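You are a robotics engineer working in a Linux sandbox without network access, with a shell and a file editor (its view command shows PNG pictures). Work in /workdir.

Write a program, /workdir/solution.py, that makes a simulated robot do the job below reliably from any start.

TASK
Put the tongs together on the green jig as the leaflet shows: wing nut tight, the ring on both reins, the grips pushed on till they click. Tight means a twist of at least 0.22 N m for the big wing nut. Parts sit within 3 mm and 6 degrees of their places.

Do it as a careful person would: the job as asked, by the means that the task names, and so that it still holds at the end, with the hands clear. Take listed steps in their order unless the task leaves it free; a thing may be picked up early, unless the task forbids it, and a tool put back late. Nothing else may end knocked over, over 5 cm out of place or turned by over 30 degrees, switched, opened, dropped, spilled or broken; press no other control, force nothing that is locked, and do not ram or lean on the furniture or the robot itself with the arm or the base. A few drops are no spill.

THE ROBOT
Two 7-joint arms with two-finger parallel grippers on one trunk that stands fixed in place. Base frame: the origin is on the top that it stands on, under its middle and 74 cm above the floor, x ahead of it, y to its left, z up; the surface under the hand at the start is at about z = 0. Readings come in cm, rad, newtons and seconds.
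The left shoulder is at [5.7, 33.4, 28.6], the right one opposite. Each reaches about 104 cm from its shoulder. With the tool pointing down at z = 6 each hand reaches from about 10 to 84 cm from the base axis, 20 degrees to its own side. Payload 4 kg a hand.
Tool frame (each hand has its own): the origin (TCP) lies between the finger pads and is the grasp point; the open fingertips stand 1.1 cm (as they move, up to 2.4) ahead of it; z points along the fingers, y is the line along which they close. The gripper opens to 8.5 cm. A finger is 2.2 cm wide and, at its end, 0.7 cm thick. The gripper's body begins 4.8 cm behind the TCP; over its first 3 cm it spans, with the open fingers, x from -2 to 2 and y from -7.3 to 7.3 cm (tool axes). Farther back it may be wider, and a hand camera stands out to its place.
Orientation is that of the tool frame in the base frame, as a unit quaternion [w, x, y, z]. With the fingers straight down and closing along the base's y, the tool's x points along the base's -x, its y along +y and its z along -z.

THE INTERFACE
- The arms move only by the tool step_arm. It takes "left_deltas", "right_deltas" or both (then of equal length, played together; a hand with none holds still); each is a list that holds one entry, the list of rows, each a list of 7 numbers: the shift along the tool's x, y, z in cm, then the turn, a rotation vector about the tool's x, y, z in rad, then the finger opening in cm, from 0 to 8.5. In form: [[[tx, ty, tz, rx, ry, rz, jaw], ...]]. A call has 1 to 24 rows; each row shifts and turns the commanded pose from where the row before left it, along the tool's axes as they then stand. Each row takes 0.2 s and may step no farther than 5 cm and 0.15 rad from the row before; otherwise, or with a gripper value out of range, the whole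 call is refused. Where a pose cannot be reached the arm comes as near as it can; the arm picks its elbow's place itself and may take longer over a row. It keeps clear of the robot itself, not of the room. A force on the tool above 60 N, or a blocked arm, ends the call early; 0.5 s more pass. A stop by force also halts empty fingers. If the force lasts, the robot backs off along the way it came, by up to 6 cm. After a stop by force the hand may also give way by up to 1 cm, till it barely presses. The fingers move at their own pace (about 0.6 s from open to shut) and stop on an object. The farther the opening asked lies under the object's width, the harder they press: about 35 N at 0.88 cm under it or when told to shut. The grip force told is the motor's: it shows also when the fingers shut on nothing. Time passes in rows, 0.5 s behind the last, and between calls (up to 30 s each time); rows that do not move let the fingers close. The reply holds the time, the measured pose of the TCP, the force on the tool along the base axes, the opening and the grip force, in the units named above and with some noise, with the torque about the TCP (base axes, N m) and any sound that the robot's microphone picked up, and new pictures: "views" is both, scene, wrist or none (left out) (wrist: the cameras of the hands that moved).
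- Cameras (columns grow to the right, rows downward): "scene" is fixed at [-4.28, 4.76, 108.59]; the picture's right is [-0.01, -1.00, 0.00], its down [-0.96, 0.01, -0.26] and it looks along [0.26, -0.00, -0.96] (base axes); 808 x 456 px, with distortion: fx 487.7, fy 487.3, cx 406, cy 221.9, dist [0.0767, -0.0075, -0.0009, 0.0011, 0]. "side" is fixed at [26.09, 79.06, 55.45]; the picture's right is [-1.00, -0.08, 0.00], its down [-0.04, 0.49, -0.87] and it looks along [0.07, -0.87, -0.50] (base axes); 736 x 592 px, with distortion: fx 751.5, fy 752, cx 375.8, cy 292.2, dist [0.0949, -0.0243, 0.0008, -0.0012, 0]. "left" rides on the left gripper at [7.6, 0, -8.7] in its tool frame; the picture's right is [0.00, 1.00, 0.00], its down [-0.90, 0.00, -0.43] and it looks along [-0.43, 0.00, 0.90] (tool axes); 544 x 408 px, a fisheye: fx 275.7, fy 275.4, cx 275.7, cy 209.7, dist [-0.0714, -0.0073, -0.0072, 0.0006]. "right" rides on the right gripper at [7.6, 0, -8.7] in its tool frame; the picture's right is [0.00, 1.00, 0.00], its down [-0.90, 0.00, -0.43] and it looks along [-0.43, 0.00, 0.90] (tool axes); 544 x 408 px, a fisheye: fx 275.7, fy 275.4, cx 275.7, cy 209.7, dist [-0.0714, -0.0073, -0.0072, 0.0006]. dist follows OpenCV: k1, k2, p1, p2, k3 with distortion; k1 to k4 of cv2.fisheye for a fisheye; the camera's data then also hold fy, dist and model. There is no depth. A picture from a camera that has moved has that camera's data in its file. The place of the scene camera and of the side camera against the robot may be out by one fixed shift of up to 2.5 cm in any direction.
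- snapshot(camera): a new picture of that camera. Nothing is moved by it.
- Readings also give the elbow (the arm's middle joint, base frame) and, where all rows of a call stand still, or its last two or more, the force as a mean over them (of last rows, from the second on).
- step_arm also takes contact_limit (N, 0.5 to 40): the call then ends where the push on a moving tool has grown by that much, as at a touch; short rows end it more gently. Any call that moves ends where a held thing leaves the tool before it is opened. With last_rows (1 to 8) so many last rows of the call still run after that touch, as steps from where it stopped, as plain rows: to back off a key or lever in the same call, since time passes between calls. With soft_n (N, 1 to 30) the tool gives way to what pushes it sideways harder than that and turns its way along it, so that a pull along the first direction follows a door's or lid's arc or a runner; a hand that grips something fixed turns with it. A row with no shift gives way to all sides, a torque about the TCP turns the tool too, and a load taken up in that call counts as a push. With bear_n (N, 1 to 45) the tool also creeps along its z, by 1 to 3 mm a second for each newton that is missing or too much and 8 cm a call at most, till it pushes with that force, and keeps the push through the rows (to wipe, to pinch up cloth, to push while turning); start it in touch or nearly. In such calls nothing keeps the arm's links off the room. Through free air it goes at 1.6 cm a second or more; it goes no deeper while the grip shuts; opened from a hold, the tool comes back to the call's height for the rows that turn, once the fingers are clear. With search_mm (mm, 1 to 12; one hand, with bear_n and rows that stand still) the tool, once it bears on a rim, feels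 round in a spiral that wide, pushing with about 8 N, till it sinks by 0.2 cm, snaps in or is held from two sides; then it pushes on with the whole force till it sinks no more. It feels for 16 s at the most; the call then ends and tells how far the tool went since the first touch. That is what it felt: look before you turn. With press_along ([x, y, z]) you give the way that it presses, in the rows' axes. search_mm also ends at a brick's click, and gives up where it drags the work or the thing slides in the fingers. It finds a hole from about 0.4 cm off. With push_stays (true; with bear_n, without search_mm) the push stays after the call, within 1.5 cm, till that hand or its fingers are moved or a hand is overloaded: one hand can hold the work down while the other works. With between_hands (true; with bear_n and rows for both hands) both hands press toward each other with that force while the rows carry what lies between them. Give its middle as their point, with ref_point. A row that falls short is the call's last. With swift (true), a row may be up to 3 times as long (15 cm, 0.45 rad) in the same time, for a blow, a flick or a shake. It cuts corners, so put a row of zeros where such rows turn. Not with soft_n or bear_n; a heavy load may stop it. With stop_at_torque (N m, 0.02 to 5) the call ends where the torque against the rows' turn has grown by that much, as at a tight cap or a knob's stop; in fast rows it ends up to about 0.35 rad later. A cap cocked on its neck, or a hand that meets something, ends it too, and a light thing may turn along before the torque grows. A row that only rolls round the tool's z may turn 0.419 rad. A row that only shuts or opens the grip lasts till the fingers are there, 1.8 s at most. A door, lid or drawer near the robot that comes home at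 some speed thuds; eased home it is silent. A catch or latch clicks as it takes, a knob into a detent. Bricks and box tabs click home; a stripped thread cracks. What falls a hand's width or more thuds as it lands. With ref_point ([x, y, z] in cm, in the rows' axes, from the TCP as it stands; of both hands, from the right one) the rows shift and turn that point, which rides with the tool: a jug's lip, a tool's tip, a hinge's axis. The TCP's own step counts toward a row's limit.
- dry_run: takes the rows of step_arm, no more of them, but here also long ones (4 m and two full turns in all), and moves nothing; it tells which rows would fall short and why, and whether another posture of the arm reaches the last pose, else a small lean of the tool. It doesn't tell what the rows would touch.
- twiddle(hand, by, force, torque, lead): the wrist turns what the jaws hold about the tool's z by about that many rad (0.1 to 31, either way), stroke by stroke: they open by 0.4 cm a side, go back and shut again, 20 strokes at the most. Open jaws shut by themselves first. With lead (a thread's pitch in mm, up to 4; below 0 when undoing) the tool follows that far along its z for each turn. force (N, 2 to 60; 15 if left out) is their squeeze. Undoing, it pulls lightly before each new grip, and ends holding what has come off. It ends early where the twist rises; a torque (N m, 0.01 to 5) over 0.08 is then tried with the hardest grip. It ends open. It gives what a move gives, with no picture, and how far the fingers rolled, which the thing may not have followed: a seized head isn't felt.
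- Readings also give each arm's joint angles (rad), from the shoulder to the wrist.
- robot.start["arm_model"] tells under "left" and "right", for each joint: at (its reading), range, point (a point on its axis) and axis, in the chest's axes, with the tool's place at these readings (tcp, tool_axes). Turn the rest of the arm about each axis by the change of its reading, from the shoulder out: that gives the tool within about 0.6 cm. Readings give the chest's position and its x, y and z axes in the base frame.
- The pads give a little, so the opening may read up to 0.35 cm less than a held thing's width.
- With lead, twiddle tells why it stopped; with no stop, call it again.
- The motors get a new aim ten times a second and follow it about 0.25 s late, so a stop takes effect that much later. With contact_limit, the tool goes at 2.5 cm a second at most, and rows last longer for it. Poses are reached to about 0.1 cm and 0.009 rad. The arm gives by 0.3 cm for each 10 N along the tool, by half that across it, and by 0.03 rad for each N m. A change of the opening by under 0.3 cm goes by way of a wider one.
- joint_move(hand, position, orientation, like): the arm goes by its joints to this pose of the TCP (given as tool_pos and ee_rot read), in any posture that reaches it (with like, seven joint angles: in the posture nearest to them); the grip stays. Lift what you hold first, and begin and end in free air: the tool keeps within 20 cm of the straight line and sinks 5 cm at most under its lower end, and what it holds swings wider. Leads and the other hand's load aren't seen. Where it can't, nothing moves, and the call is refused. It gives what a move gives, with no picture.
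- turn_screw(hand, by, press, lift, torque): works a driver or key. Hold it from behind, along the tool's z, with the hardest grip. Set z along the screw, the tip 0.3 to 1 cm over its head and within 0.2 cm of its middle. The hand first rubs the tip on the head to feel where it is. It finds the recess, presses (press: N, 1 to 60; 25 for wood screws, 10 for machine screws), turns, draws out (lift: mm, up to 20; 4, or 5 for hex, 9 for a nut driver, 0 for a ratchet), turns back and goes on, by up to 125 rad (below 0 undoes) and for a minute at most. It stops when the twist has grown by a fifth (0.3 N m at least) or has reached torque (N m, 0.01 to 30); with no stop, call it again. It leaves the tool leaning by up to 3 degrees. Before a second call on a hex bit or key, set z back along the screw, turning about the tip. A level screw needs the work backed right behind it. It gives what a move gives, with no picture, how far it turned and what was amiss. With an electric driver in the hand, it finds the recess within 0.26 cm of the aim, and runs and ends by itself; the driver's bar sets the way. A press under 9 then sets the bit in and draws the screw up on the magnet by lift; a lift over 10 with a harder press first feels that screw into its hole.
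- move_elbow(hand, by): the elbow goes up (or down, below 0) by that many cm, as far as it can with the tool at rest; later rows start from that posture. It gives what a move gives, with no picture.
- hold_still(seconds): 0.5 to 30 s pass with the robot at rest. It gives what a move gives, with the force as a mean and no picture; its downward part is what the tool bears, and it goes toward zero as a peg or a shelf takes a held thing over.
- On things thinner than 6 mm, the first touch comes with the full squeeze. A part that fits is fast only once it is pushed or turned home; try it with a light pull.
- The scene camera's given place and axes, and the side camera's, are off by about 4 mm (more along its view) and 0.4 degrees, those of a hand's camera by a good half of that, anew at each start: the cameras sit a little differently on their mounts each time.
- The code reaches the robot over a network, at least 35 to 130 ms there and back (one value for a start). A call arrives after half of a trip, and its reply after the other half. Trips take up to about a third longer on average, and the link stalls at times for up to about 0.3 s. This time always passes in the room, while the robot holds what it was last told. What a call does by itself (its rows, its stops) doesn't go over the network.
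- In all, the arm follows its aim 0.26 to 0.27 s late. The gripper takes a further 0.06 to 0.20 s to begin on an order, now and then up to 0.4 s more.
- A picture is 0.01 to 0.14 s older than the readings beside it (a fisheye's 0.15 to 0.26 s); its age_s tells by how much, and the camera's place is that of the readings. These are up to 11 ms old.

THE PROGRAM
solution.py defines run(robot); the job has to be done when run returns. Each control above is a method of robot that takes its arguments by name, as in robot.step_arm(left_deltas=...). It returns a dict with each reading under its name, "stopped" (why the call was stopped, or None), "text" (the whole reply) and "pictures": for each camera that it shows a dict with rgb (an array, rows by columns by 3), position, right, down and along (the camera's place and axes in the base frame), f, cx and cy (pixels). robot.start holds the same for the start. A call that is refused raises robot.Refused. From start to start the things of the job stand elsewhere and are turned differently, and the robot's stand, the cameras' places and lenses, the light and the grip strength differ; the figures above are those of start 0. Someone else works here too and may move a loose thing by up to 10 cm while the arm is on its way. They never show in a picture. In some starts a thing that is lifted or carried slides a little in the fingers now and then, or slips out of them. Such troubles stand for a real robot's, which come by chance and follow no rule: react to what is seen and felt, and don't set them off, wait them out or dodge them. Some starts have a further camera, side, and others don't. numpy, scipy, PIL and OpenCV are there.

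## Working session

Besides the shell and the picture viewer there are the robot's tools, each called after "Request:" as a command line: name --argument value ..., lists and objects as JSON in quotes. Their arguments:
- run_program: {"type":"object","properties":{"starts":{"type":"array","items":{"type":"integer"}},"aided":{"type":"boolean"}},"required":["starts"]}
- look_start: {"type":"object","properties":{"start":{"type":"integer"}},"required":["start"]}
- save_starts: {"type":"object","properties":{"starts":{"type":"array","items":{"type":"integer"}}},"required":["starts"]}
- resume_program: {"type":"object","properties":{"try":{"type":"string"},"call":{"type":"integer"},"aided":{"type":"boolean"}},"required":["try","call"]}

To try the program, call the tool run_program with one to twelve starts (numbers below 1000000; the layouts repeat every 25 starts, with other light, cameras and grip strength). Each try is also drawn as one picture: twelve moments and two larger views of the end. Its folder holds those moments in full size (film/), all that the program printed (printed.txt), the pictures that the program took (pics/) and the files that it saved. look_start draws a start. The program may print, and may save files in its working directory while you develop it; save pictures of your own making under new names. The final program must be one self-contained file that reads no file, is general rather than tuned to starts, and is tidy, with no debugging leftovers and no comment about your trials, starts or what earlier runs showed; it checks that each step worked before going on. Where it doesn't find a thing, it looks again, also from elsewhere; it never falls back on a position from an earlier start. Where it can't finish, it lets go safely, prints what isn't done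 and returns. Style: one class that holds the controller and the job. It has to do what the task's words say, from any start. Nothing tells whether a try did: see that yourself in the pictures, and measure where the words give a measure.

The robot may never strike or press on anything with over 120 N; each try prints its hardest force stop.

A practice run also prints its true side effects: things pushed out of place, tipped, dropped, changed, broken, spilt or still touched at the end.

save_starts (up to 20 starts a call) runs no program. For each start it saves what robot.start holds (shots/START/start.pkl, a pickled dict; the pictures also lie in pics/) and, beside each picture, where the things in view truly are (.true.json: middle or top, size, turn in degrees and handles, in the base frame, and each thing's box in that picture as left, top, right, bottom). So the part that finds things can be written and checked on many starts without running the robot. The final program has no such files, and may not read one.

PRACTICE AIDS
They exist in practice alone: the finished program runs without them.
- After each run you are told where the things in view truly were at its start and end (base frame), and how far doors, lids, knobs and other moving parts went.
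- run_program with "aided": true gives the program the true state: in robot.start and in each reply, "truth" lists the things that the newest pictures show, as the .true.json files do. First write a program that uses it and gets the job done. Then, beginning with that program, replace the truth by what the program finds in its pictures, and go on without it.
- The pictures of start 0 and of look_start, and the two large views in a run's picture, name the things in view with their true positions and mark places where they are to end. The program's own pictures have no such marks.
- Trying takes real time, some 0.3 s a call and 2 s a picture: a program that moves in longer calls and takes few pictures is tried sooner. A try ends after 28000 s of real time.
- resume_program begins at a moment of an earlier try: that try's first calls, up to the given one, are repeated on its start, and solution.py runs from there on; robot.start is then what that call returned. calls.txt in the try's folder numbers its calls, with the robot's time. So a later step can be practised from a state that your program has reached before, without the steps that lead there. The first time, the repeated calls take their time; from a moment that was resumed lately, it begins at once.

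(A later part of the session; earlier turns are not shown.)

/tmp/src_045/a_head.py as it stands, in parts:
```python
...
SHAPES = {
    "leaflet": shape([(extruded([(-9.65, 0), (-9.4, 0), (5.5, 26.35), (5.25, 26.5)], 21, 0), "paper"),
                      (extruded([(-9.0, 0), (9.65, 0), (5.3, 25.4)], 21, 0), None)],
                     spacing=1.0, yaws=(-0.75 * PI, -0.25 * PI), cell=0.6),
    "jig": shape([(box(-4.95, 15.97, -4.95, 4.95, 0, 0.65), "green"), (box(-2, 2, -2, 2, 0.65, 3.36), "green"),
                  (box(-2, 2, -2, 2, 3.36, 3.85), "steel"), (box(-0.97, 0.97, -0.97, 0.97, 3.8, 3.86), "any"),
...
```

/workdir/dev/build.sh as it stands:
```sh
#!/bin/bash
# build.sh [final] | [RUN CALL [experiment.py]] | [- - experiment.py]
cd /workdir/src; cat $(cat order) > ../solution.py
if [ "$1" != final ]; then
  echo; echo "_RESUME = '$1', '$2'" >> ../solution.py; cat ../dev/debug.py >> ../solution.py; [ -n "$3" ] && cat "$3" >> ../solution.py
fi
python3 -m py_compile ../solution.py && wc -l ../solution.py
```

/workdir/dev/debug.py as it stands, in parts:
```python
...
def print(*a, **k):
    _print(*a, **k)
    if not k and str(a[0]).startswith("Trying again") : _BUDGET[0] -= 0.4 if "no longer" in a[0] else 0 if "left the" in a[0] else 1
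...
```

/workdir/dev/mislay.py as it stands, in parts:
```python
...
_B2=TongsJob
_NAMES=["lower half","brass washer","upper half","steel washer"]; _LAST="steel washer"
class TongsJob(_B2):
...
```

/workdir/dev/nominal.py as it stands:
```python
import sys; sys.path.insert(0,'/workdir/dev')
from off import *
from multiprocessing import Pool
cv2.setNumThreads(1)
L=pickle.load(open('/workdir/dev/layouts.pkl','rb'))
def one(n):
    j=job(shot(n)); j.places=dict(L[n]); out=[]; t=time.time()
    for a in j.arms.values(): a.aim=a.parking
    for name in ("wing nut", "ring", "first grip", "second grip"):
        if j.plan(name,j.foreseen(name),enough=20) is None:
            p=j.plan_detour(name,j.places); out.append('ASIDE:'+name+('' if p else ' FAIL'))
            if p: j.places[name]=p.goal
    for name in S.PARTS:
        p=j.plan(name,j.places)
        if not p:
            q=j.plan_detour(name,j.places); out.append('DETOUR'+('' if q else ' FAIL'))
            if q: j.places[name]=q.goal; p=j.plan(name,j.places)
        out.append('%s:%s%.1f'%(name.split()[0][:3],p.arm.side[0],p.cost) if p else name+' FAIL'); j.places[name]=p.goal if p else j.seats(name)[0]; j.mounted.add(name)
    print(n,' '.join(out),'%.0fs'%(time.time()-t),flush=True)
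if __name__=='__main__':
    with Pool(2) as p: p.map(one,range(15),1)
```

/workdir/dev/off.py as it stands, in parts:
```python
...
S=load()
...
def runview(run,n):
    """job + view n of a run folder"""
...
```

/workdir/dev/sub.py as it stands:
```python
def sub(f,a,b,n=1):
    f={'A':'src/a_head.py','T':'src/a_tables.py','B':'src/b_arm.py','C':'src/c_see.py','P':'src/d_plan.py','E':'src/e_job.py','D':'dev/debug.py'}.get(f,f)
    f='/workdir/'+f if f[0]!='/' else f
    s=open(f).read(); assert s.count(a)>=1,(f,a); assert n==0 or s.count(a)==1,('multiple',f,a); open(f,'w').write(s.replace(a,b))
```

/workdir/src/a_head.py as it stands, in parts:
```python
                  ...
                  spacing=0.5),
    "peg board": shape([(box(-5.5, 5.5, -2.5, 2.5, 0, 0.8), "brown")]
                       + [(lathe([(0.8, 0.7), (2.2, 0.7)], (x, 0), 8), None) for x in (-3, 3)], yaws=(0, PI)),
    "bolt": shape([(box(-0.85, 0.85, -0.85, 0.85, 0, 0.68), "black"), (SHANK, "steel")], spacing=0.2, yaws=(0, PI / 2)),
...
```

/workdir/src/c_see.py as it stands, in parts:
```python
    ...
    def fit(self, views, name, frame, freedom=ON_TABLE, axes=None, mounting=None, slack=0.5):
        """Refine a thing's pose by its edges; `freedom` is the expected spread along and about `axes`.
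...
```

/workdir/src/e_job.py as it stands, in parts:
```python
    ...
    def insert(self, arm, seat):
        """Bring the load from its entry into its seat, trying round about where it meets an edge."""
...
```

```bash
cd /workdir; cat dev/debug.py dev/off.py dev/sub.py; ls runs | tail -30; ls dev
```

```text
# ---- development add-on
import warnings as _w; _w.simplefilter("ignore")
import pickle as _pk, time as _tm, traceback as _tb, copy as _cp, shutil as _sh
np.set_printoptions(precision=2, suppress=True, linewidth=200)
_LOG = open("log.txt", "w", buffering=1); _T0 = _tm.time(); _C0 = _tm.process_time()
def _log(*a): print(*a, file=_LOG)
def _show(T): return "[%.2f %.2f %.2f|%.1f %.1f %.1f]" % (*T[:3, 3], *Rotation.from_matrix(T[:3, :3]).as_euler("xyz", degrees=True))
_Base = TongsJob
_SKIP = ("robot", "reading", "arms", "depth", "surveyed", "fits", "skip")
class TongsJob(_Base):
    skip = set(); fits = []; n = 0; calls = 0; depth = 0; surveyed = False
    def rel(self, T): return _show(inv(self.places["jig"]) @ T) if "jig" in self.places else _show(T)
    def truths(self, name):
        key = name.split()[-1] if "washer" not in name else name
        return [t for t in self.reading.get("truth", []) if key in t["name"]]
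    def truth(self, name):
        J = self.places.get("jig", np.eye(4))
        return " ".join("T%s y%.0f t%.0f" % (moved(inv(J), np.array(t["centre"], float)), t["yaw"] - np.degrees(np.arctan2(J[1, 0], J[0, 0])), t["tilt"]) for t in self.truths(name))
    def state(self):
        state = {k: v for k, v in vars(self).items() if k not in _SKIP}
        state["arms"] = {s: {k: (vars(v) if k == "load" and v else v) for k, v in vars(a).items() if k in ("aim", "jaw", "load", "way_out")} for s, a in self.arms.items()}
        return state
    def order(self, arm, control, yielding=False, **a):
        want = arm.aim; self.calls += 1
        try: return super().order(arm, control, yielding, **a)
        finally:
            r = self.reading; t = self.tool(arm); rows = a.get(arm.side + "_deltas", [[]])[0]
            _log("   #%d %s %s%s" % (self.calls, arm.side[0], control[:4], len(rows) or ""), " ".join("%s=%.2g" % (k[:4], v) for k, v in a.items() if k in ("bear_n", "search_mm", "contact_limit", "stop_at_torque")),
                 self.rel(t @ FLIP), "e", (t - want)[:3, 3], "F", np.array(r[arm.side + "_force"]), "Tz", r[arm.side + "_ft_torque"][2], "w", r[arm.side + "_gripper_width"], "g%.0f" % r[arm.side + "_grip_force"],
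                 ("held " + self.rel(self.held(arm))) if arm.load else "", (r["stopped"] or "").split("hand): ")[-1][:70], *["%s=%s" % (k, v) for k, v in r.items() if not k.startswith(("left", "right", "chest", "stopped")) and k not in ("text", "time", "pictures", "truth", "arm_model")])
    def develop(self, camera, picture):
        self.n += 1; self.calls += camera == "scene"
        _pk.dump(dict(cam=camera, pic={**picture, "rgb": cv2.imencode(".png", picture["rgb"])[1]}, reading={k: v for k, v in self.reading.items() if k != "pictures"}, state=self.state()), open("v%03d.pkl" % self.n, "wb"))
        v = super().develop(camera, picture); v.n = self.n
        return v
    def fit(self, views, name, frame, *a, **k):
        f = super().fit(views, name, frame, *a, **k)
        self.fits.append(f)
        if not self.depth: _log("  fit v%d" % views[0].n, name, self.rel(f.pose), "d", _show(inv(frame) @ f.pose), "q%.2f seen%.2f" % (f.quality, f.seen), self.truth(name))
        return f
    def spot(self, view, name, *a):
        self.depth += 1
        try: f = super().spot(view, name, *a)
        finally: self.depth -= 1
        _log("  spot v%d" % view.n, name, "r%.0f" % a[1] if a[1:] else "", self.rel(f.pose), "q%.2f seen%.2f" % (f.quality, f.seen), self.truth(name))
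        return f
    def check_hold(self, arm):
        g = arm.load.grasp; self.depth += 1; self.fits = []
        try: super().check_hold(arm)
        finally: self.depth -= 1
        t = self.tool(arm); T = [moved(inv(t), np.array(q["centre"], float)) for q in self.truths(arm.load.name)]; T = [(c, q["tilt"]) for c, q in zip(T, self.truths(arm.load.name)) if norm(c) < 9]
        _log("  HOLD v%d" % self.n, arm.load.name, _show(inv(arm.load.grasp) @ np.eye(4)), "SAME" if apart(g, arm.load.grasp)[0] < 1e-3 else "CHANGED " + _show(g @ inv(arm.load.grasp)), "q", np.array([f.quality for f in self.fits]), "T", *T[:1])
    def calibrate(self, arm):
        super().calibrate(arm); _log(" CAL", arm.side, "jig", _show(self.places["jig"]), "mount", _show(self.mountings[arm.side]))
    def pick(self, plan):
        _log(" PICK", plan.load.name, plan.arm.side, "cost %.1f" % plan.cost, "open", plan.load.opening, "out", plan.load.out[:2, 3], "rough" * plan.load.rough, "grasp", _show(plan.load.grasp @ FLIP), "goal", self.rel(plan.goal)); super().pick(plan)
    def survey(self):
        if not self.surveyed: super().survey()
    def mount(self, name):
        if name in self.skip: self.skip = self.skip - {name}; self.mounted.add(name)
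        else: super().mount(name)
    def keep_at_hand(self, name):
        if not self.mounted: super().keep_at_hand(name)
    def attempt(self, step, *a, **k):
        def logged(*a):
            _log("STEP", step.__name__, *a, "call", self.calls, "t %.0f real %.0f cpu %.0f" % (self.reading["time"], _tm.time() - _T0, _tm.process_time() - _C0))
            _pk.dump(self.state(), open("s%d.pkl" % self.calls, "wb"))
            try: return step(*a)
            except Exception as e:
                _log("SETBACK", repr(e)[:300]); raise
        return super().attempt(logged, *a, **k)
    def recover(self):
        if _BUDGET[0] < 0: raise _Abort()
        try: super().recover()
        except Exception as e:
            _log("SETBACK in recover", repr(e)[:300]); raise
class _Abort(BaseException): pass
_BUDGET = [4]
_print = print
def print(*a, **k):
    _print(*a, **k)
    if not k and str(a[0]).startswith("Trying again") : _BUDGET[0] -= 0.4 if "no longer" in a[0] else 0 if "left the" in a[0] else 1
def _job(robot):
    import glob, os
    if robot.start["time"] > 0.5:
        d = "/workdir/runs/" + _RESUME[0]; now = robot.start; _sh.copy(d + "/start.pkl", "start.pkl")
        job = TongsJob(Record(start=_pk.load(open(d + "/start.pkl", "rb")))); job.robot, job.reading, job.surveyed = robot, now, True
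        f = d + "/s%s.pkl" % _RESUME[1]
        state = _pk.load(open(f, "rb")) if os.path.exists(f) else _pk.load(open(d + "/v015.pkl", "rb"))["state"]
        for k, v in state.items():
            if k != "arms": setattr(job, k, v)
        for s, a in job.arms.items():
            for k, v in state["arms"][s].items(): setattr(a, k, Record(**v) if isinstance(v, dict) else v)
            if apart(a.aim, job.tool(a))[0] > 0.5: a.aim = job.tool(a)
        job.calls = int(_RESUME[1]); job.skip = set(job.mounted); job.mounted = set(job.mounted); job.strayed |= job.mounted | getattr(job, "fallen", set())
        return job
    _pk.dump({k: v for k, v in robot.start.items() if k != "pictures"}, open("start.pkl", "wb"))
    return TongsJob(robot)
def run(robot):
    job = _job(robot)
    try: job.run()
    except _Abort: print("ABORTED")
    except Exception: _log(_tb.format_exc()); raise
    finally:
        _log("END t %.0f real %.0f cpu %.0f" % (job.reading["time"], _tm.time() - _T0, _tm.process_time() - _C0))
        if "jig" in job.places: _log("JIG", _show(job.places["jig"]))
import sys,pickle,json,time,types,importlib.util,numpy as np,cv2,os
sys.path.insert(0,'/workdir/dev'); from mont import mont
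np.set_printoptions(precision=2,suppress=True,linewidth=170)
def load():
    src=''.join(open('/workdir/src/'+f).read() for f in open('/workdir/src/order').read().split())
    fn='/tmp/sol_%d.py'%os.getpid(); open(fn,'w').write(src); sp=importlib.util.spec_from_file_location('sol',fn); m=importlib.util.module_from_spec(sp); sys.modules['sol']=m; sp.loader.exec_module(m); return m
S=load()
def job(start): return S.TongsJob(types.SimpleNamespace(start=start))
def shot(n): return pickle.load(open(f'/workdir/shots/{n}/start.pkl','rb'))
def truth(things):
    o={}; D=np.pi/180; halves=[]; grips=[]
    for t in things:
        c=np.array(t['centre'],float); y=t['yaw']*D; n=t['name']
        if 'bolt' in n: o['bolt']=S.level(c-[0,0,2.15],y)
        elif 'washer' in n: o[n]=S.level(c-[0,0,.11],0)
        elif 'nut' in n: o['wing nut']=S.level(c-[0,0,1.1],y)
        elif 'ring' in n: o['ring']=S.level(c,y)
        elif 'grip' in n: grips.append(S.level(c,y))
        elif 'rest' in n: o['rest']=S.level(c*[1,1,0],y)
        elif 'peg' in n or 'leaf' in n: o[n]=S.level(c*[1,1,0],y)
    for k,g in zip(('first grip','second grip'),grips): o[k]=g
    if 'rest' in o:
        o['lower half']=o['rest']@S.pose((-6.4,-2.2,2.58)); o['upper half']=o['rest']@S.pose((-6.4,2.2,2.58))
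    return o
def shot_truth(n):
    th={}
    for c in ('scene','side','left','right'):
        for t in json.load(open(f'/workdir/shots/{n}/pics/000_{c}.true.json'))['things']: th[t['name'],tuple(t['centre'])]=t
    return truth(th.values())
def draw(view,items,zoom=None,size=(480,360),cover=()):
    im=view.rgb[:,:,::-1].astype(np.uint8).copy(); P=[]
    for th,T in items:
        th=S.SHAPES[th] if isinstance(th,str) else th
        eye=view.camera[:3,3]; f=np.einsum("ijk,ik->ij",th.normals,S.moved(np.linalg.inv(T),eye)-th.points)>0; sh=(th.normals[:,0]*th.normals[:,1]).sum(1)<.5
        k=((f[:,0]!=f[:,1])|(f.all(1)&sh))
        if (th.colours!='').any(): k&=th.colours!=''
        p=S.moved(T,th.points[k]); p=p[~S.hidden(p,eye,[(th,T,-.04),*cover])]; uv=S.project(view,p); P.append(uv[S.in_picture(view,uv)])
    uv=np.vstack(P) if P else np.zeros((0,2))
    if zoom and len(uv):
        lo=uv.min(0)-zoom;hi=uv.max(0)+zoom;c=(lo+hi)/2;k=min(size[0]/(hi-lo)[0],size[1]/(hi-lo)[1],7)
        M=np.array([[k,0,size[0]/2-k*c[0]],[0,k,size[1]/2-k*c[1]]]); im=cv2.warpAffine(im,M,size,flags=cv2.INTER_CUBIC); uv=uv@M[:,:2].T+M[:,2]
    for p in uv: cv2.circle(im,tuple(np.round(p*8).astype(int).tolist()),8 if zoom else 3,(255,0,255),-1,cv2.LINE_AA,3)
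    return im
PAL=dict(table=(90,140,170),green=(0,200,0),brown=(0,40,110),orange=(0,110,255),brass=(0,255,255),steel=(255,130,60),black=(0,0,0),paper=(255,255,255))
def classes(view):
    return np.clip(sum(view.shares[c][...,None]*np.array(v) for c,v in PAL.items())/sum(view.shares.values())[...,None],0,255).astype(np.uint8)
def label(im,t): cv2.putText(im,t,(3,14),0,.45,(255,255,0),1); return im
def oldview(j,path,cam=None):
    d=pickle.load(open(path,'rb')); p=d['pic']; r=dict(d.get('last') or d['r']); j.reading=r
    if cam is None: cam=min(j.arms,key=lambda s:np.linalg.norm(np.array(r[s+'_tool_pos'])-p['position']))
    arm=j.arms[cam]; p={**p,'position':S.moved(j.tool(arm),S.CAMERA_PLACE)}
    return j.develop(cam,p)
def show(T): return np.r_[T[:3,3],S.turn_of(T)/S.DEGREE]
def start1():
    j=job(shot(1)); j.places=shot_truth(1); j.places['jig']=S.level((39.2,-1.2,0),-1.56); j.mountings=pickle.load(open('/tmp/m1.pkl','rb')) if os.path.exists('/tmp/m1.pkl') else {}
    if j.mountings: j.places['jig']=j.mountings.pop('jig')
    return j

def runview(run,n):
    """job + view n of a run folder"""
    import glob
    d=glob.glob(f'/workdir/runs/{run}*')[0]; j=job(pickle.load(open(d+'/start.pkl','rb'))); v=pickle.load(open(d+f'/v{n:03d}.pkl','rb'))
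    j.reading=v['reading']; st=v['state']
    for k in st:
        if k!='arms': setattr(j,k,st[k])
    for s,a in st['arms'].items():
        for k,x in a.items(): setattr(j.arms[s],k,types.SimpleNamespace(**x) if isinstance(x,dict) else x)
    for a in j.arms.values():
        if a.load and not hasattr(a.load,'rough'): a.load.rough=False
    p=dict(v['pic']); p['rgb']=cv2.imdecode(p['rgb'],1); j.mounted=set(j.mounted); j.strayed|=j.mounted
    w=j.develop(v['cam'],p); w.n=n
    if v['cam'] in j.arms: w.tool=j.tool(j.arms[v['cam']])
    return j,w
def sub(f,a,b,n=1):
    f={'A':'src/a_head.py','T':'src/a_tables.py','B':'src/b_arm.py','C':'src/c_see.py','P':'src/d_plan.py','E':'src/e_job.py','D':'dev/debug.py'}.get(f,f)
    f='/workdir/'+f if f[0]!='/' else f
    s=open(f).read(); assert s.count(a)>=1,(f,a); assert n==0 or s.count(a)==1,('multiple',f,a); open(f,'w').write(s.replace(a,b))
043_start32
043_start33
043_start51
043_start55
043_start57
043_start58
044_start25
044_start27
044_start28
044_start29
044_start31
044_start34
044_start35
044_start36
044_start37
044_start38
044_start39
044_start50
045_start52
045_start53
045_start54
045_start56
045_start59
045_start60
045_start61
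045_start62
046_start52
047_start52
048_start52
049_start52
base.py
base2.py
build.sh
cam.py
contr.py
debug.py
drops.py
ds.pkl
ds.py
exp_washer.py
feat.py
holds.py
hovers.py
inside.py
jig1.par
kin.py
kin2.py
layouts.pkl
layouts.py
m2.py
m3.py
m4.py
m5.py
m6.py
m_jig.py
meas.py
mislay.py
mont.py
nominal.py
off.py
scene.py
slides.py
sub.py
```

```bash
cd /workdir; cat > /tmp/peg.py <<'EOF'
import sys; sys.path.insert(0,'/workdir/dev')
from off import *
import re,glob
box,lathe,shape=S.box,S.lathe,S.shape
def pegs(z): return [(lathe([(z,0.7),(2.2,0.7)],(x,0),8),None) for x in (-3,3)]
V={'0.8':shape([(box(-5.5,5.5,-2.5,2.5,0,0.8),"brown")]+pegs(.8),yaws=(0,np.pi)),
'1.0':shape([(box(-5.5,5.5,-2.5,2.5,0,1.0),"brown")]+pegs(1),yaws=(0,np.pi)),
'1.1':shape([(box(-5.5,5.5,-2.5,2.5,0,1.1),"brown")]+pegs(1),yaws=(0,np.pi)),
'1.15n':shape([(box(-5.45,5.45,-2.45,2.45,0,1.15),"brown")]+pegs(1),yaws=(0,np.pi)),
'1.2n':shape([(box(-5.42,5.42,-2.42,2.42,0,1.2),"brown")]+pegs(1),yaws=(0,np.pi)),
'ch':shape([(np.vstack([box(-5.5,5.5,-2.5,2.5,0,1.05),box(-5.35,5.35,-2.35,2.35,0,1.2)]),"brown")]+pegs(1.2),yaws=(0,np.pi)),
'ch2':shape([(np.vstack([box(-5.5,5.5,-2.5,2.5,0.15,1.05),box(-5.35,5.35,-2.35,2.35,0,1.2)]),"brown")]+pegs(1.2),yaws=(0,np.pi)),
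}
res={k:[] for k in V}
for d in sorted(glob.glob('runs/044_*')):
    run=os.path.basename(d)
    ns=sorted(set(int(m) for m in re.findall(r'fit v(\d+) peg board',open(d+'/log.txt').read())))
    for n in ns[-3:]:
        j,v=runview(run,n)
        if 'peg board' not in j.places: continue
        for k,s in V.items():
            S.SHAPES['peg board']=s
            f=j.fit([v],'peg board',j.places['peg board'],slack=0.6); res[k].append((f.quality,f.seen))
for k in V: print(k,len(res[k]),np.mean(res[k],0),np.percentile(np.array(res[k])[:,0],[10,50]))
EOF
python3 /tmp/peg.py
```

```text
0.8 32 [0.65 0.95] [0.53 0.65]
1.0 32 [0.74 0.95] [0.63 0.75]
1.1 32 [0.74 0.95] [0.65 0.75]
1.15n 32 [0.74 0.95] [0.64 0.75]
1.2n 32 [0.72 0.95] [0.63 0.73]
ch 32 [0.71 0.95] [0.59 0.73]
ch2 32 [0.71 0.95] [0.59 0.72]
```

```bash
cd /workdir; export PYTHONPATH=dev:$PYTHONPATH; python3 - <<'EOF'
from sub import sub
sub('A','''shape([(box(-5.5, 5.5, -2.5, 2.5, 0, 0.8), "brown")]
                       + [(lathe([(0.8, 0.7), (2.2, 0.7)], (x, 0), 8), None)''','''shape([(box(-5.45, 5.45, -2.45, 2.45, 0, 1.15), "brown")]
                       + [(lathe([(1.15, 0.7), (2.2, 0.7)], (x, 0), 8), None)''')
sub('dev/mislay.py','_NAMES=["lower half","brass washer","upper half","steel washer"]','_NAMES=["brass washer","steel washer"]')
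EOF
python3 dev/nominal.py; dev/build.sh - - /workdir/dev/mislay.py
```

```text
1 ASIDE:wing nut bol:r1.0 low:r1.4 bra:l1.4 upp:r2.3 ste:l1.3 win:r3.2 rin:r1.3 fir:r1.8 sec:r1.1 13s
0 ASIDE:wing nut bol:r1.1 low:r1.1 bra:l1.4 upp:r2.1 ste:l0.9 win:r1.1 rin:r3.4 fir:r1.2 sec:r1.5 22s
2 bol:l1.1 low:r1.1 bra:l1.4 upp:r2.1 ste:l1.4 win:r3.1 rin:r2.6 fir:r4.9 sec:r1.3 14s
3 ASIDE:wing nut bol:r1.1 low:r2.1 bra:r1.8 upp:r2.3 ste:r0.8 win:r1.5 rin:l2.3 fir:r3.2 sec:l1.8 15s
5 bol:l4.5 low:r1.3 bra:l1.5 upp:r2.3 ste:l1.1 win:r1.9 rin:l1.4 fir:r1.2 sec:r1.1 13s
4 ASIDE:wing nut bol:l3.0 low:r1.4 bra:l1.1 upp:r2.1 ste:r0.9 win:r1.6 rin:r1.8 fir:r4.8 sec:r1.5 24s
6 bol:l1.2 low:r1.2 bra:r1.2 upp:r2.1 ste:r0.8 win:r1.1 rin:l1.7 fir:r3.2 sec:r1.3 10s
8 bol:r0.7 low:r1.2 bra:l1.7 upp:r2.2 ste:r0.9 win:r1.9 rin:r2.0 fir:r4.1 sec:r1.2 12s
7 ASIDE:wing nut bol:r1.9 low:r6.1 bra:l1.2 upp:r2.2 ste:r1.2 win:r1.8 rin:r1.4 fir:r4.1 sec:r1.3 29s
10 bol:l1.2 low:r1.0 bra:l1.2 upp:r2.0 ste:l0.9 win:l1.8 rin:r1.8 fir:r1.2 sec:r1.1 6s
9 bol:r0.7 low:r1.3 bra:l1.3 upp:r2.2 ste:l1.2 win:r1.2 rin:r1.4 fir:r4.6 sec:r1.2 18s
11 bol:r1.0 low:r1.2 bra:l1.2 upp:r2.2 ste:l0.8 win:l1.5 rin:l5.6 fir:r1.6 sec:r1.2 10s
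12 ASIDE:wing nut bol:r1.3 low:r1.4 bra:l1.5 upp:r2.3 ste:l1.0 win:r1.7 rin:r1.5 fir:r1.6 sec:r1.2 30s
13 ASIDE:wing nut bol:l1.6 low:r1.1 bra:r1.2 upp:r2.1 ste:r1.1 win:r1.8 rin:r1.2 fir:r5.6 sec:r1.6 24s
14 ASIDE:ring bol:l1.3 low:r1.2 bra:r1.2 upp:r2.2 ste:r0.9 win:r1.6 rin:r1.1 fir:r4.5 sec:r1.3 14s

1538 ../solution.py
```

Request:
run_program --starts '[75,76,77,78,79,81,84,86]' --aided true

```text
start 75: the program ran to its end; ended at 554 s after 170 calls; force stops 0; side effects: none; picture: runs/050_start75/film.png
truly, at the start (base frame, cm): pivot bolt middle [21.8, 18.9, 2.2], turned 43.0 degrees; grooved tong half middle [22.2, -5.1, 2.6], turned -137.0 degrees; brass washer middle [37.5, 28.8, 2.3], turned -124.0 degrees; grooved tong half middle [27.8, -5.1, 2.6], turned 106.0 degrees; steel washer middle [34.2, 23.8, 2.3], turned -124.0 degrees; rein ring middle [45.3, -10.0, 1.0], turned 1.0 degrees; big wing nut middle [12.7, 2.2, 1.1], turned 168.0 degrees; wooden grip middle [34.7, -40.9, 1.1], turned -112.0 degrees; wooden grip middle [52.6, -37.4, 1.1], turned -122.0 degrees; peg board middle [35.9, 26.3, 1.4], turned -124.0 degrees; leaflet middle [61.1, -8.6, 13.3], turned -88.0 degrees; tong rest middle [25.0, -3.5, 1.1], turned -90.0 degrees
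truly, at the end (base frame, cm): pivot bolt middle [39.4, 4.1, 5.5], turned 0.0 degrees; grooved tong half middle [38.9, -4.1, 5.1], turned -89.0 degrees; brass washer middle [39.4, 4.1, 5.0], turned -145.0 degrees; grooved tong half middle [40.1, -4.1, 5.1], turned 88.0 degrees; steel washer middle [39.4, 4.1, 6.2], turned -164.0 degrees; rein ring middle [45.3, -10.0, 1.0], turned 1.0 degrees; big wing nut middle [12.7, 2.2, 1.1], turned 168.0 degrees; wooden grip middle [34.7, -40.9, 1.1], turned -112.0 degrees; wooden grip middle [52.6, -37.4, 1.1], turned -122.0 degrees; tong rest middle [25.0, -3.5, 1.1], turned -90.0 degrees; peg board middle [35.9, 26.3, 1.4], turned -124.0 degrees; leaflet middle [61.1, -8.6, 13.3], turned -88.0 degrees
Trying again: the brass washer has left the fingers (laid down).
Trying again: the steel washer has left the fingers (laid down).
ABORTED

start 76: the program ran to its end; ended at 528 s after 169 calls; force stops 0; side effects: none; picture: runs/050_start76/film.png
truly, at the start (base frame, cm): pivot bolt middle [40.4, 17.0, 2.2], turned 108.0 degrees; grooved tong half middle [18.6, -9.3, 2.6], turned -119.0 degrees; brass washer middle [36.8, 31.2, 2.3], turned -112.0 degrees; grooved tong half middle [23.9, -7.6, 2.6], turned 124.0 degrees; steel washer middle [34.5, 25.6, 2.3], turned -112.0 degrees; rein ring middle [49.2, 9.3, 1.0], turned -179.0 degrees; big wing nut middle [36.5, -20.7, 1.1], turned 66.0 degrees; wooden grip middle [27.4, -47.6, 1.1], turned -78.0 degrees; wooden grip middle [39.6, -38.2, 1.1], turned -103.0 degrees; leaflet middle [67.2, -13.1, 13.3], turned -93.0 degrees; peg board middle [35.6, 28.4, 1.4], turned -112.0 degrees; tong rest middle [20.8, -6.9, 1.1], turned -72.0 degrees
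truly, at the end (base frame, cm): pivot bolt middle [39.5, -1.0, 5.5], turned 91.0 degrees; grooved tong half middle [38.9, -9.2, 5.1], turned -88.0 degrees; brass washer middle [39.5, -1.1, 5.0], turned -81.0 degrees; grooved tong half middle [40.1, -9.2, 5.1], turned 89.0 degrees; steel washer middle [39.5, -1.0, 6.2], turned -113.0 degrees; rein ring middle [49.2, 9.3, 1.0], turned -179.0 degrees; big wing nut middle [36.5, -20.7, 1.1], turned 66.0 degrees; wooden grip middle [27.4, -47.6, 1.1], turned -78.0 degrees; wooden grip middle [39.6, -38.2, 1.1], turned -103.0 degrees; tong rest middle [20.8, -6.9, 1.1], turned -72.0 degrees; leaflet middle [67.2, -13.1, 13.3], turned -93.0 degrees; peg board middle [35.6, 28.4, 1.4], turned -112.0 degrees
Trying again: the brass washer has left the fingers (laid down).
Trying again: the steel washer has left the fingers (laid down).
ABORTED

start 77: the program ran to its end; ended at 570 s after 170 calls; force stops 0; side effects: none; picture: runs/050_start77/film.png
truly, at the start (base frame, cm): pivot bolt middle [37.2, 20.5, 2.2], turned 15.0 degrees; grooved tong half middle [16.8, 6.5, 2.6], turned -155.0 degrees; brass washer middle [35.1, 33.2, 2.3], turned -116.0 degrees; grooved tong half middle [22.1, 4.7, 2.6], turned 87.0 degrees; steel washer middle [32.5, 27.8, 2.3], turned -116.0 degrees; rein ring middle [37.7, 13.6, 1.0], turned -170.0 degrees; big wing nut middle [34.9, -22.1, 1.1], turned -93.0 degrees; wooden grip middle [17.1, -38.4, 1.1], turned -60.0 degrees; wooden grip middle [40.1, -34.1, 1.1], turned -76.0 degrees; leaflet middle [62.0, -1.2, 13.3], turned -98.0 degrees; peg board middle [33.8, 30.5, 1.4], turned -116.0 degrees; tong rest middle [20.0, 7.1, 1.1], turned -109.0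 degrees
truly, at the end (base frame, cm): pivot bolt middle [34.5, 4.0, 5.5], turned 0.0 degrees; grooved tong half middle [33.9, -4.2, 5.1], turned -93.0 degrees; brass washer middle [34.4, 4.0, 5.0], turned -125.0 degrees; grooved tong half middle [35.1, -4.2, 5.1], turned 82.0 degrees; steel washer middle [34.5, 4.0, 6.2], turned -14.0 degrees; rein ring middle [37.7, 13.6, 1.0], turned -170.0 degrees; big wing nut middle [34.9, -22.1, 1.1], turned -93.0 degrees; wooden grip middle [17.1, -38.4, 1.1], turned -60.0 degrees; wooden grip middle [40.1, -34.1, 1.1], turned -76.0 degrees; tong rest middle [20.0, 7.1, 1.1], turned -109.0 degrees; leaflet middle [62.0, -1.2, 13.3], turned -98.0 degrees; peg board middle [33.8, 30.5, 1.4], turned -116.0 degrees
Trying again: the brass washer has left the fingers (laid down).
Trying again: the steel washer has left the fingers (laid down).
ABORTED

start 78: the program ran to its end; ended at 677 s after 180 calls; force stops 0; side effects: none; picture: runs/050_start78/film.png
truly, at the start (base frame, cm): pivot bolt middle [43.5, -6.7, 2.2], turned -135.0 degrees; grooved tong half middle [16.3, -5.3, 2.6], turned -115.0 degrees; brass washer middle [24.8, 26.4, 2.3], turned -56.0 degrees; grooved tong half middle [21.5, -3.2, 2.6], turned 128.0 degrees; steel washer middle [28.2, 21.4, 2.3], turned -56.0 degrees; rein ring middle [30.8, 34.8, 1.0], turned -91.0 degrees; big wing nut middle [35.5, -16.3, 1.1], turned 53.0 degrees; wooden grip middle [28.6, -37.9, 1.1], turned -118.0 degrees; wooden grip middle [28.4, -25.8, 1.1], turned -88.0 degrees; leaflet middle [56.5, -1.7, 13.3], turned -90.0 degrees; peg board middle [26.5, 23.9, 1.4], turned -56.0 degrees
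truly, at the end (base frame, cm): pivot bolt middle [34.5, 9.0, 5.5], turned -90.0 degrees; grooved tong half middle [34.0, 0.9, 5.1], turned -92.0 degrees; brass washer middle [34.5, 9.0, 5.0], turned -7.0 degrees; grooved tong half middle [35.1, 0.8, 5.1], turned 89.0 degrees; steel washer middle [34.5, 9.0, 6.2], turned -76.0 degrees; rein ring middle [30.8, 34.8, 1.0], turned -91.0 degrees; big wing nut middle [35.5, -16.3, 1.1], turned 53.0 degrees; wooden grip middle [28.6, -37.9, 1.1], turned -118.0 degrees; wooden grip middle [28.4, -25.8, 1.1], turned -88.0 degrees; peg board middle [26.5, 23.9, 1.4], turned -56.0 degrees; tong rest middle [18.3, -2.8, 1.1], turned -68.0 degrees; leaflet middle [56.5, -1.7, 13.3], turned -90.0 degrees
Trying again: the brass washer has left the fingers (laid down).
Trying again: the brass washer is no longer where it was.
Trying again: the steel washer has left the fingers (laid down).
ABORTED

start 79: the program ran to its end; ended at 643 s after 181 calls; force stops 0; side effects: none; picture: runs/050_start79/film.png
truly, at the start (base frame, cm): pivot bolt middle [25.7, 31.7, 2.2], turned -155.0 degrees; grooved tong half middle [19.0, -12.8, 2.6], turned -128.0 degrees; brass washer middle [34.5, 21.5, 2.3], turned -120.0 degrees; grooved tong half middle [24.5, -11.9, 2.6], turned 115.0 degrees; steel washer middle [31.5, 16.3, 2.3], turned -120.0 degrees; rein ring middle [16.6, 12.8, 1.0], turned 109.0 degrees; big wing nut middle [34.3, -27.4, 1.1], turned -148.0 degrees; wooden grip middle [20.2, -46.0, 1.1], turned -115.0 degrees; wooden grip middle [36.8, -46.5, 1.1], turned -96.0 degrees; leaflet middle [62.3, -8.5, 13.3], turned -105.0 degrees; peg board middle [33.0, 18.9, 1.4], turned -120.0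 degrees; tong rest middle [21.5, -10.7, 1.1], turned -81.0 degrees
truly, at the end (base frame, cm): pivot bolt middle [34.5, -1.1, 5.5], turned -180.0 degrees; grooved tong half middle [33.9, -9.2, 5.1], turned -91.0 degrees; brass washer middle [34.5, -1.1, 5.0], turned -68.0 degrees; grooved tong half middle [35.1, -9.3, 5.1], turned 91.0 degrees; steel washer middle [34.5, -1.0, 6.2], turned -159.0 degrees; rein ring middle [16.6, 12.8, 1.0], turned 109.0 degrees; big wing nut middle [34.3, -27.4, 1.1], turned -148.0 degrees; wooden grip middle [20.2, -46.0, 1.1], turned -115.0 degrees; wooden grip middle [36.8, -46.5, 1.1], turned -96.0 degrees; tong rest middle [21.5, -10.7, 1.1], turned -81.0 degrees; peg board middle [33.0, 18.9, 1.4], turned -120.0 degrees; leaflet middle [62.3, -8.5, 13.3], turned -105.0 degrees
Trying again: the brass washer has left the fingers (laid down).
Trying again: the steel washer has left the fingers (laid down).
ABORTED

start 81: the program ran to its end; ended at 587 s after 175 calls; force stops 0; side effects: none; picture: runs/050_start81/film.png
truly, at the start (base frame, cm): pivot bolt middle [42.3, 27.1, 2.2], turned -7.0 degrees; grooved tong half middle [19.7, -11.9, 2.6], turned -149.0 degrees; brass washer middle [23.5, 22.0, 2.3], turned -85.0 degrees; grooved tong half middle [25.2, -12.4, 2.6], turned 89.0 degrees; steel washer middle [24.1, 16.0, 2.3], turned -85.0 degrees; rein ring middle [39.0, 32.0, 1.0], turned -70.0 degrees; big wing nut middle [43.4, -0.1, 1.1], turned -17.0 degrees; wooden grip middle [25.8, -35.6, 1.1], turned -60.0 degrees; wooden grip middle [47.9, -31.8, 1.1], turned -93.0 degrees; leaflet middle [61.9, -7.8, 13.3], turned -92.0 degrees; tong rest middle [22.6, -10.5, 1.1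], turned -94.0 degrees; peg board middle [23.8, 19.0, 1.4], turned -85.0 degrees
truly, at the end (base frame, cm): pivot bolt middle [34.5, 4.0, 5.5], turned 0.0 degrees; grooved tong half middle [33.8, -4.1, 5.1], turned -91.0 degrees; brass washer middle [34.5, 4.0, 5.0], turned -152.0 degrees; grooved tong half middle [35.1, -4.2, 5.1], turned 84.0 degrees; steel washer middle [34.4, 4.0, 6.2], turned -116.0 degrees; rein ring middle [39.0, 32.0, 1.0], turned -70.0 degrees; big wing nut middle [43.4, -0.1, 1.1], turned -17.0 degrees; wooden grip middle [25.8, -35.6, 1.1], turned -60.0 degrees; wooden grip middle [47.9, -31.8, 1.1], turned -93.0 degrees; peg board middle [23.8, 19.0, 1.4], turned -85.0 degrees; tong rest middle [22.6, -10.5, 1.1], turned -94.0 degrees; leaflet middle [61.9, -7.8, 13.3], turned -92.0 degrees
Trying again: the brass washer has left the fingers (laid down).
Trying again: the steel washer has left the fingers (laid down).
ABORTED

start 84: the program ran to its end; ended at 1248 s after 321 calls; force stops 0; side effects: none; picture: runs/050_start84/film.png
truly, at the start (base frame, cm): pivot bolt middle [44.7, 6.8, 2.2], turned 1.0 degrees; grooved tong half middle [12.9, 1.7, 2.6], turned -128.0 degrees; brass washer middle [37.4, 33.1, 2.3], turned -58.0 degrees; grooved tong half middle [18.4, 2.5, 2.6], turned 114.0 degrees; steel washer middle [40.6, 27.9, 2.3], turned -58.0 degrees; rein ring middle [28.7, 17.4, 1.0], turned -33.0 degrees; big wing nut middle [44.2, -11.9, 1.1], turned 45.0 degrees; wooden grip middle [24.3, -36.6, 1.1], turned -120.0 degrees; wooden grip middle [38.2, -29.2, 1.1], turned -82.0 degrees; leaflet middle [60.9, -1.3, 13.3], turned -88.0 degrees; peg board middle [39.0, 30.5, 1.4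], turned -58.0 degrees; tong rest middle [15.4, 3.7, 1.1], turned -81.0 degrees
truly, at the end (base frame, cm): pivot bolt middle [34.6, 3.9, 5.5], turned 0.0 degrees; grooved tong half middle [34.0, -4.3, 5.1], turned -92.0 degrees; brass washer middle [34.5, 3.9, 5.0], turned -12.0 degrees; grooved tong half middle [35.1, -4.2, 5.1], turned 84.0 degrees; steel washer middle [34.6, 4.0, 6.2], turned -68.0 degrees; rein ring middle [28.7, 17.3, 1.0], turned -33.0 degrees; big wing nut middle [44.2, -11.9, 1.1], turned 45.0 degrees; wooden grip middle [24.3, -36.6, 1.1], turned -120.0 degrees; wooden grip middle [38.2, -29.2, 1.1], turned -82.0 degrees; tong rest middle [15.4, 3.7, 1.1], turned -81.0 degrees; leaflet middle [60.9, -1.3, 13.3], turned -88.0 degrees; peg board middle [39.0, 30.5, 1.4], turned -58.0 degrees
Trying again: the brass washer has left the fingers (laid down).
Trying again: the brass washer is no longer where it was.
Trying again: the right hand did not get where it was sent (stopped in row 2 (right hand): the held thing left the tool; the commanded pose is now the measured one).
Trying again: the brass washer has left the fingers.
Trying again: the brass washer does not go into its place.
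Trying again: the steel washer has left the fingers (laid down).
ABORTED

start 86: the program ran to its end; ended at 645 s after 169 calls; force stops 0; side effects: none; picture: runs/050_start86/film.png
truly, at the start (base frame, cm): pivot bolt middle [13.1, 13.9, 2.2], turned 87.0 degrees; grooved tong half middle [23.0, 9.5, 2.6], turned -127.0 degrees; brass washer middle [40.1, 31.2, 2.3], turned -51.0 degrees; grooved tong half middle [28.6, 10.4, 2.6], turned 115.0 degrees; steel washer middle [43.8, 26.6, 2.3], turned -51.0 degrees; rein ring middle [22.5, 36.9, 1.0], turned -89.0 degrees; big wing nut middle [21.5, -13.7, 1.1], turned 129.0 degrees; wooden grip middle [32.2, -32.8, 1.1], turned -118.0 degrees; wooden grip middle [40.2, -32.8, 1.1], turned -109.0 degrees; leaflet middle [62.0, -6.8, 13.3], turned -83.0 degrees; peg board middle [41.9, 28.9, 1.4], turned -51.0 degrees; tong rest middle [25.5, 11.5, 1.1], turned -80.0 degrees
truly, at the end (base frame, cm): pivot bolt middle [39.5, 14.0, 5.5], turned 90.0 degrees; grooved tong half middle [38.9, 5.8, 5.1], turned -90.0 degrees; brass washer middle [39.5, 14.0, 5.0], turned -85.0 degrees; grooved tong half middle [40.1, 5.8, 5.1], turned 89.0 degrees; steel washer middle [44.2, 28.3, 1.9], turned -57.0 degrees; rein ring middle [22.5, 36.9, 1.0], turned -89.0 degrees; big wing nut middle [21.5, -13.7, 1.1], turned 129.0 degrees; wooden grip middle [32.2, -32.8, 1.1], turned -118.0 degrees; wooden grip middle [40.2, -32.8, 1.1], turned -109.0 degrees; peg board middle [42.0, 28.9, 1.4], turned -51.0 degrees; tong rest middle [25.5, 11.5, 1.1], turned -80.0 degrees; leaflet middle [62.0, -6.8, 13.3], turned -83.0 degrees
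Trying again: the brass washer has left the fingers (laid down).
Trying again: the brass washer is no longer where it was.
Trying again: the steel washer has left the fingers (laid down).
Trying again: there is no way to take the steel washer.
Trying again: there is no way to take the steel washer.
Trying again: there is no way to take the steel washer.
Trying again: there is no way to take the steel washer.
ABORTED
```

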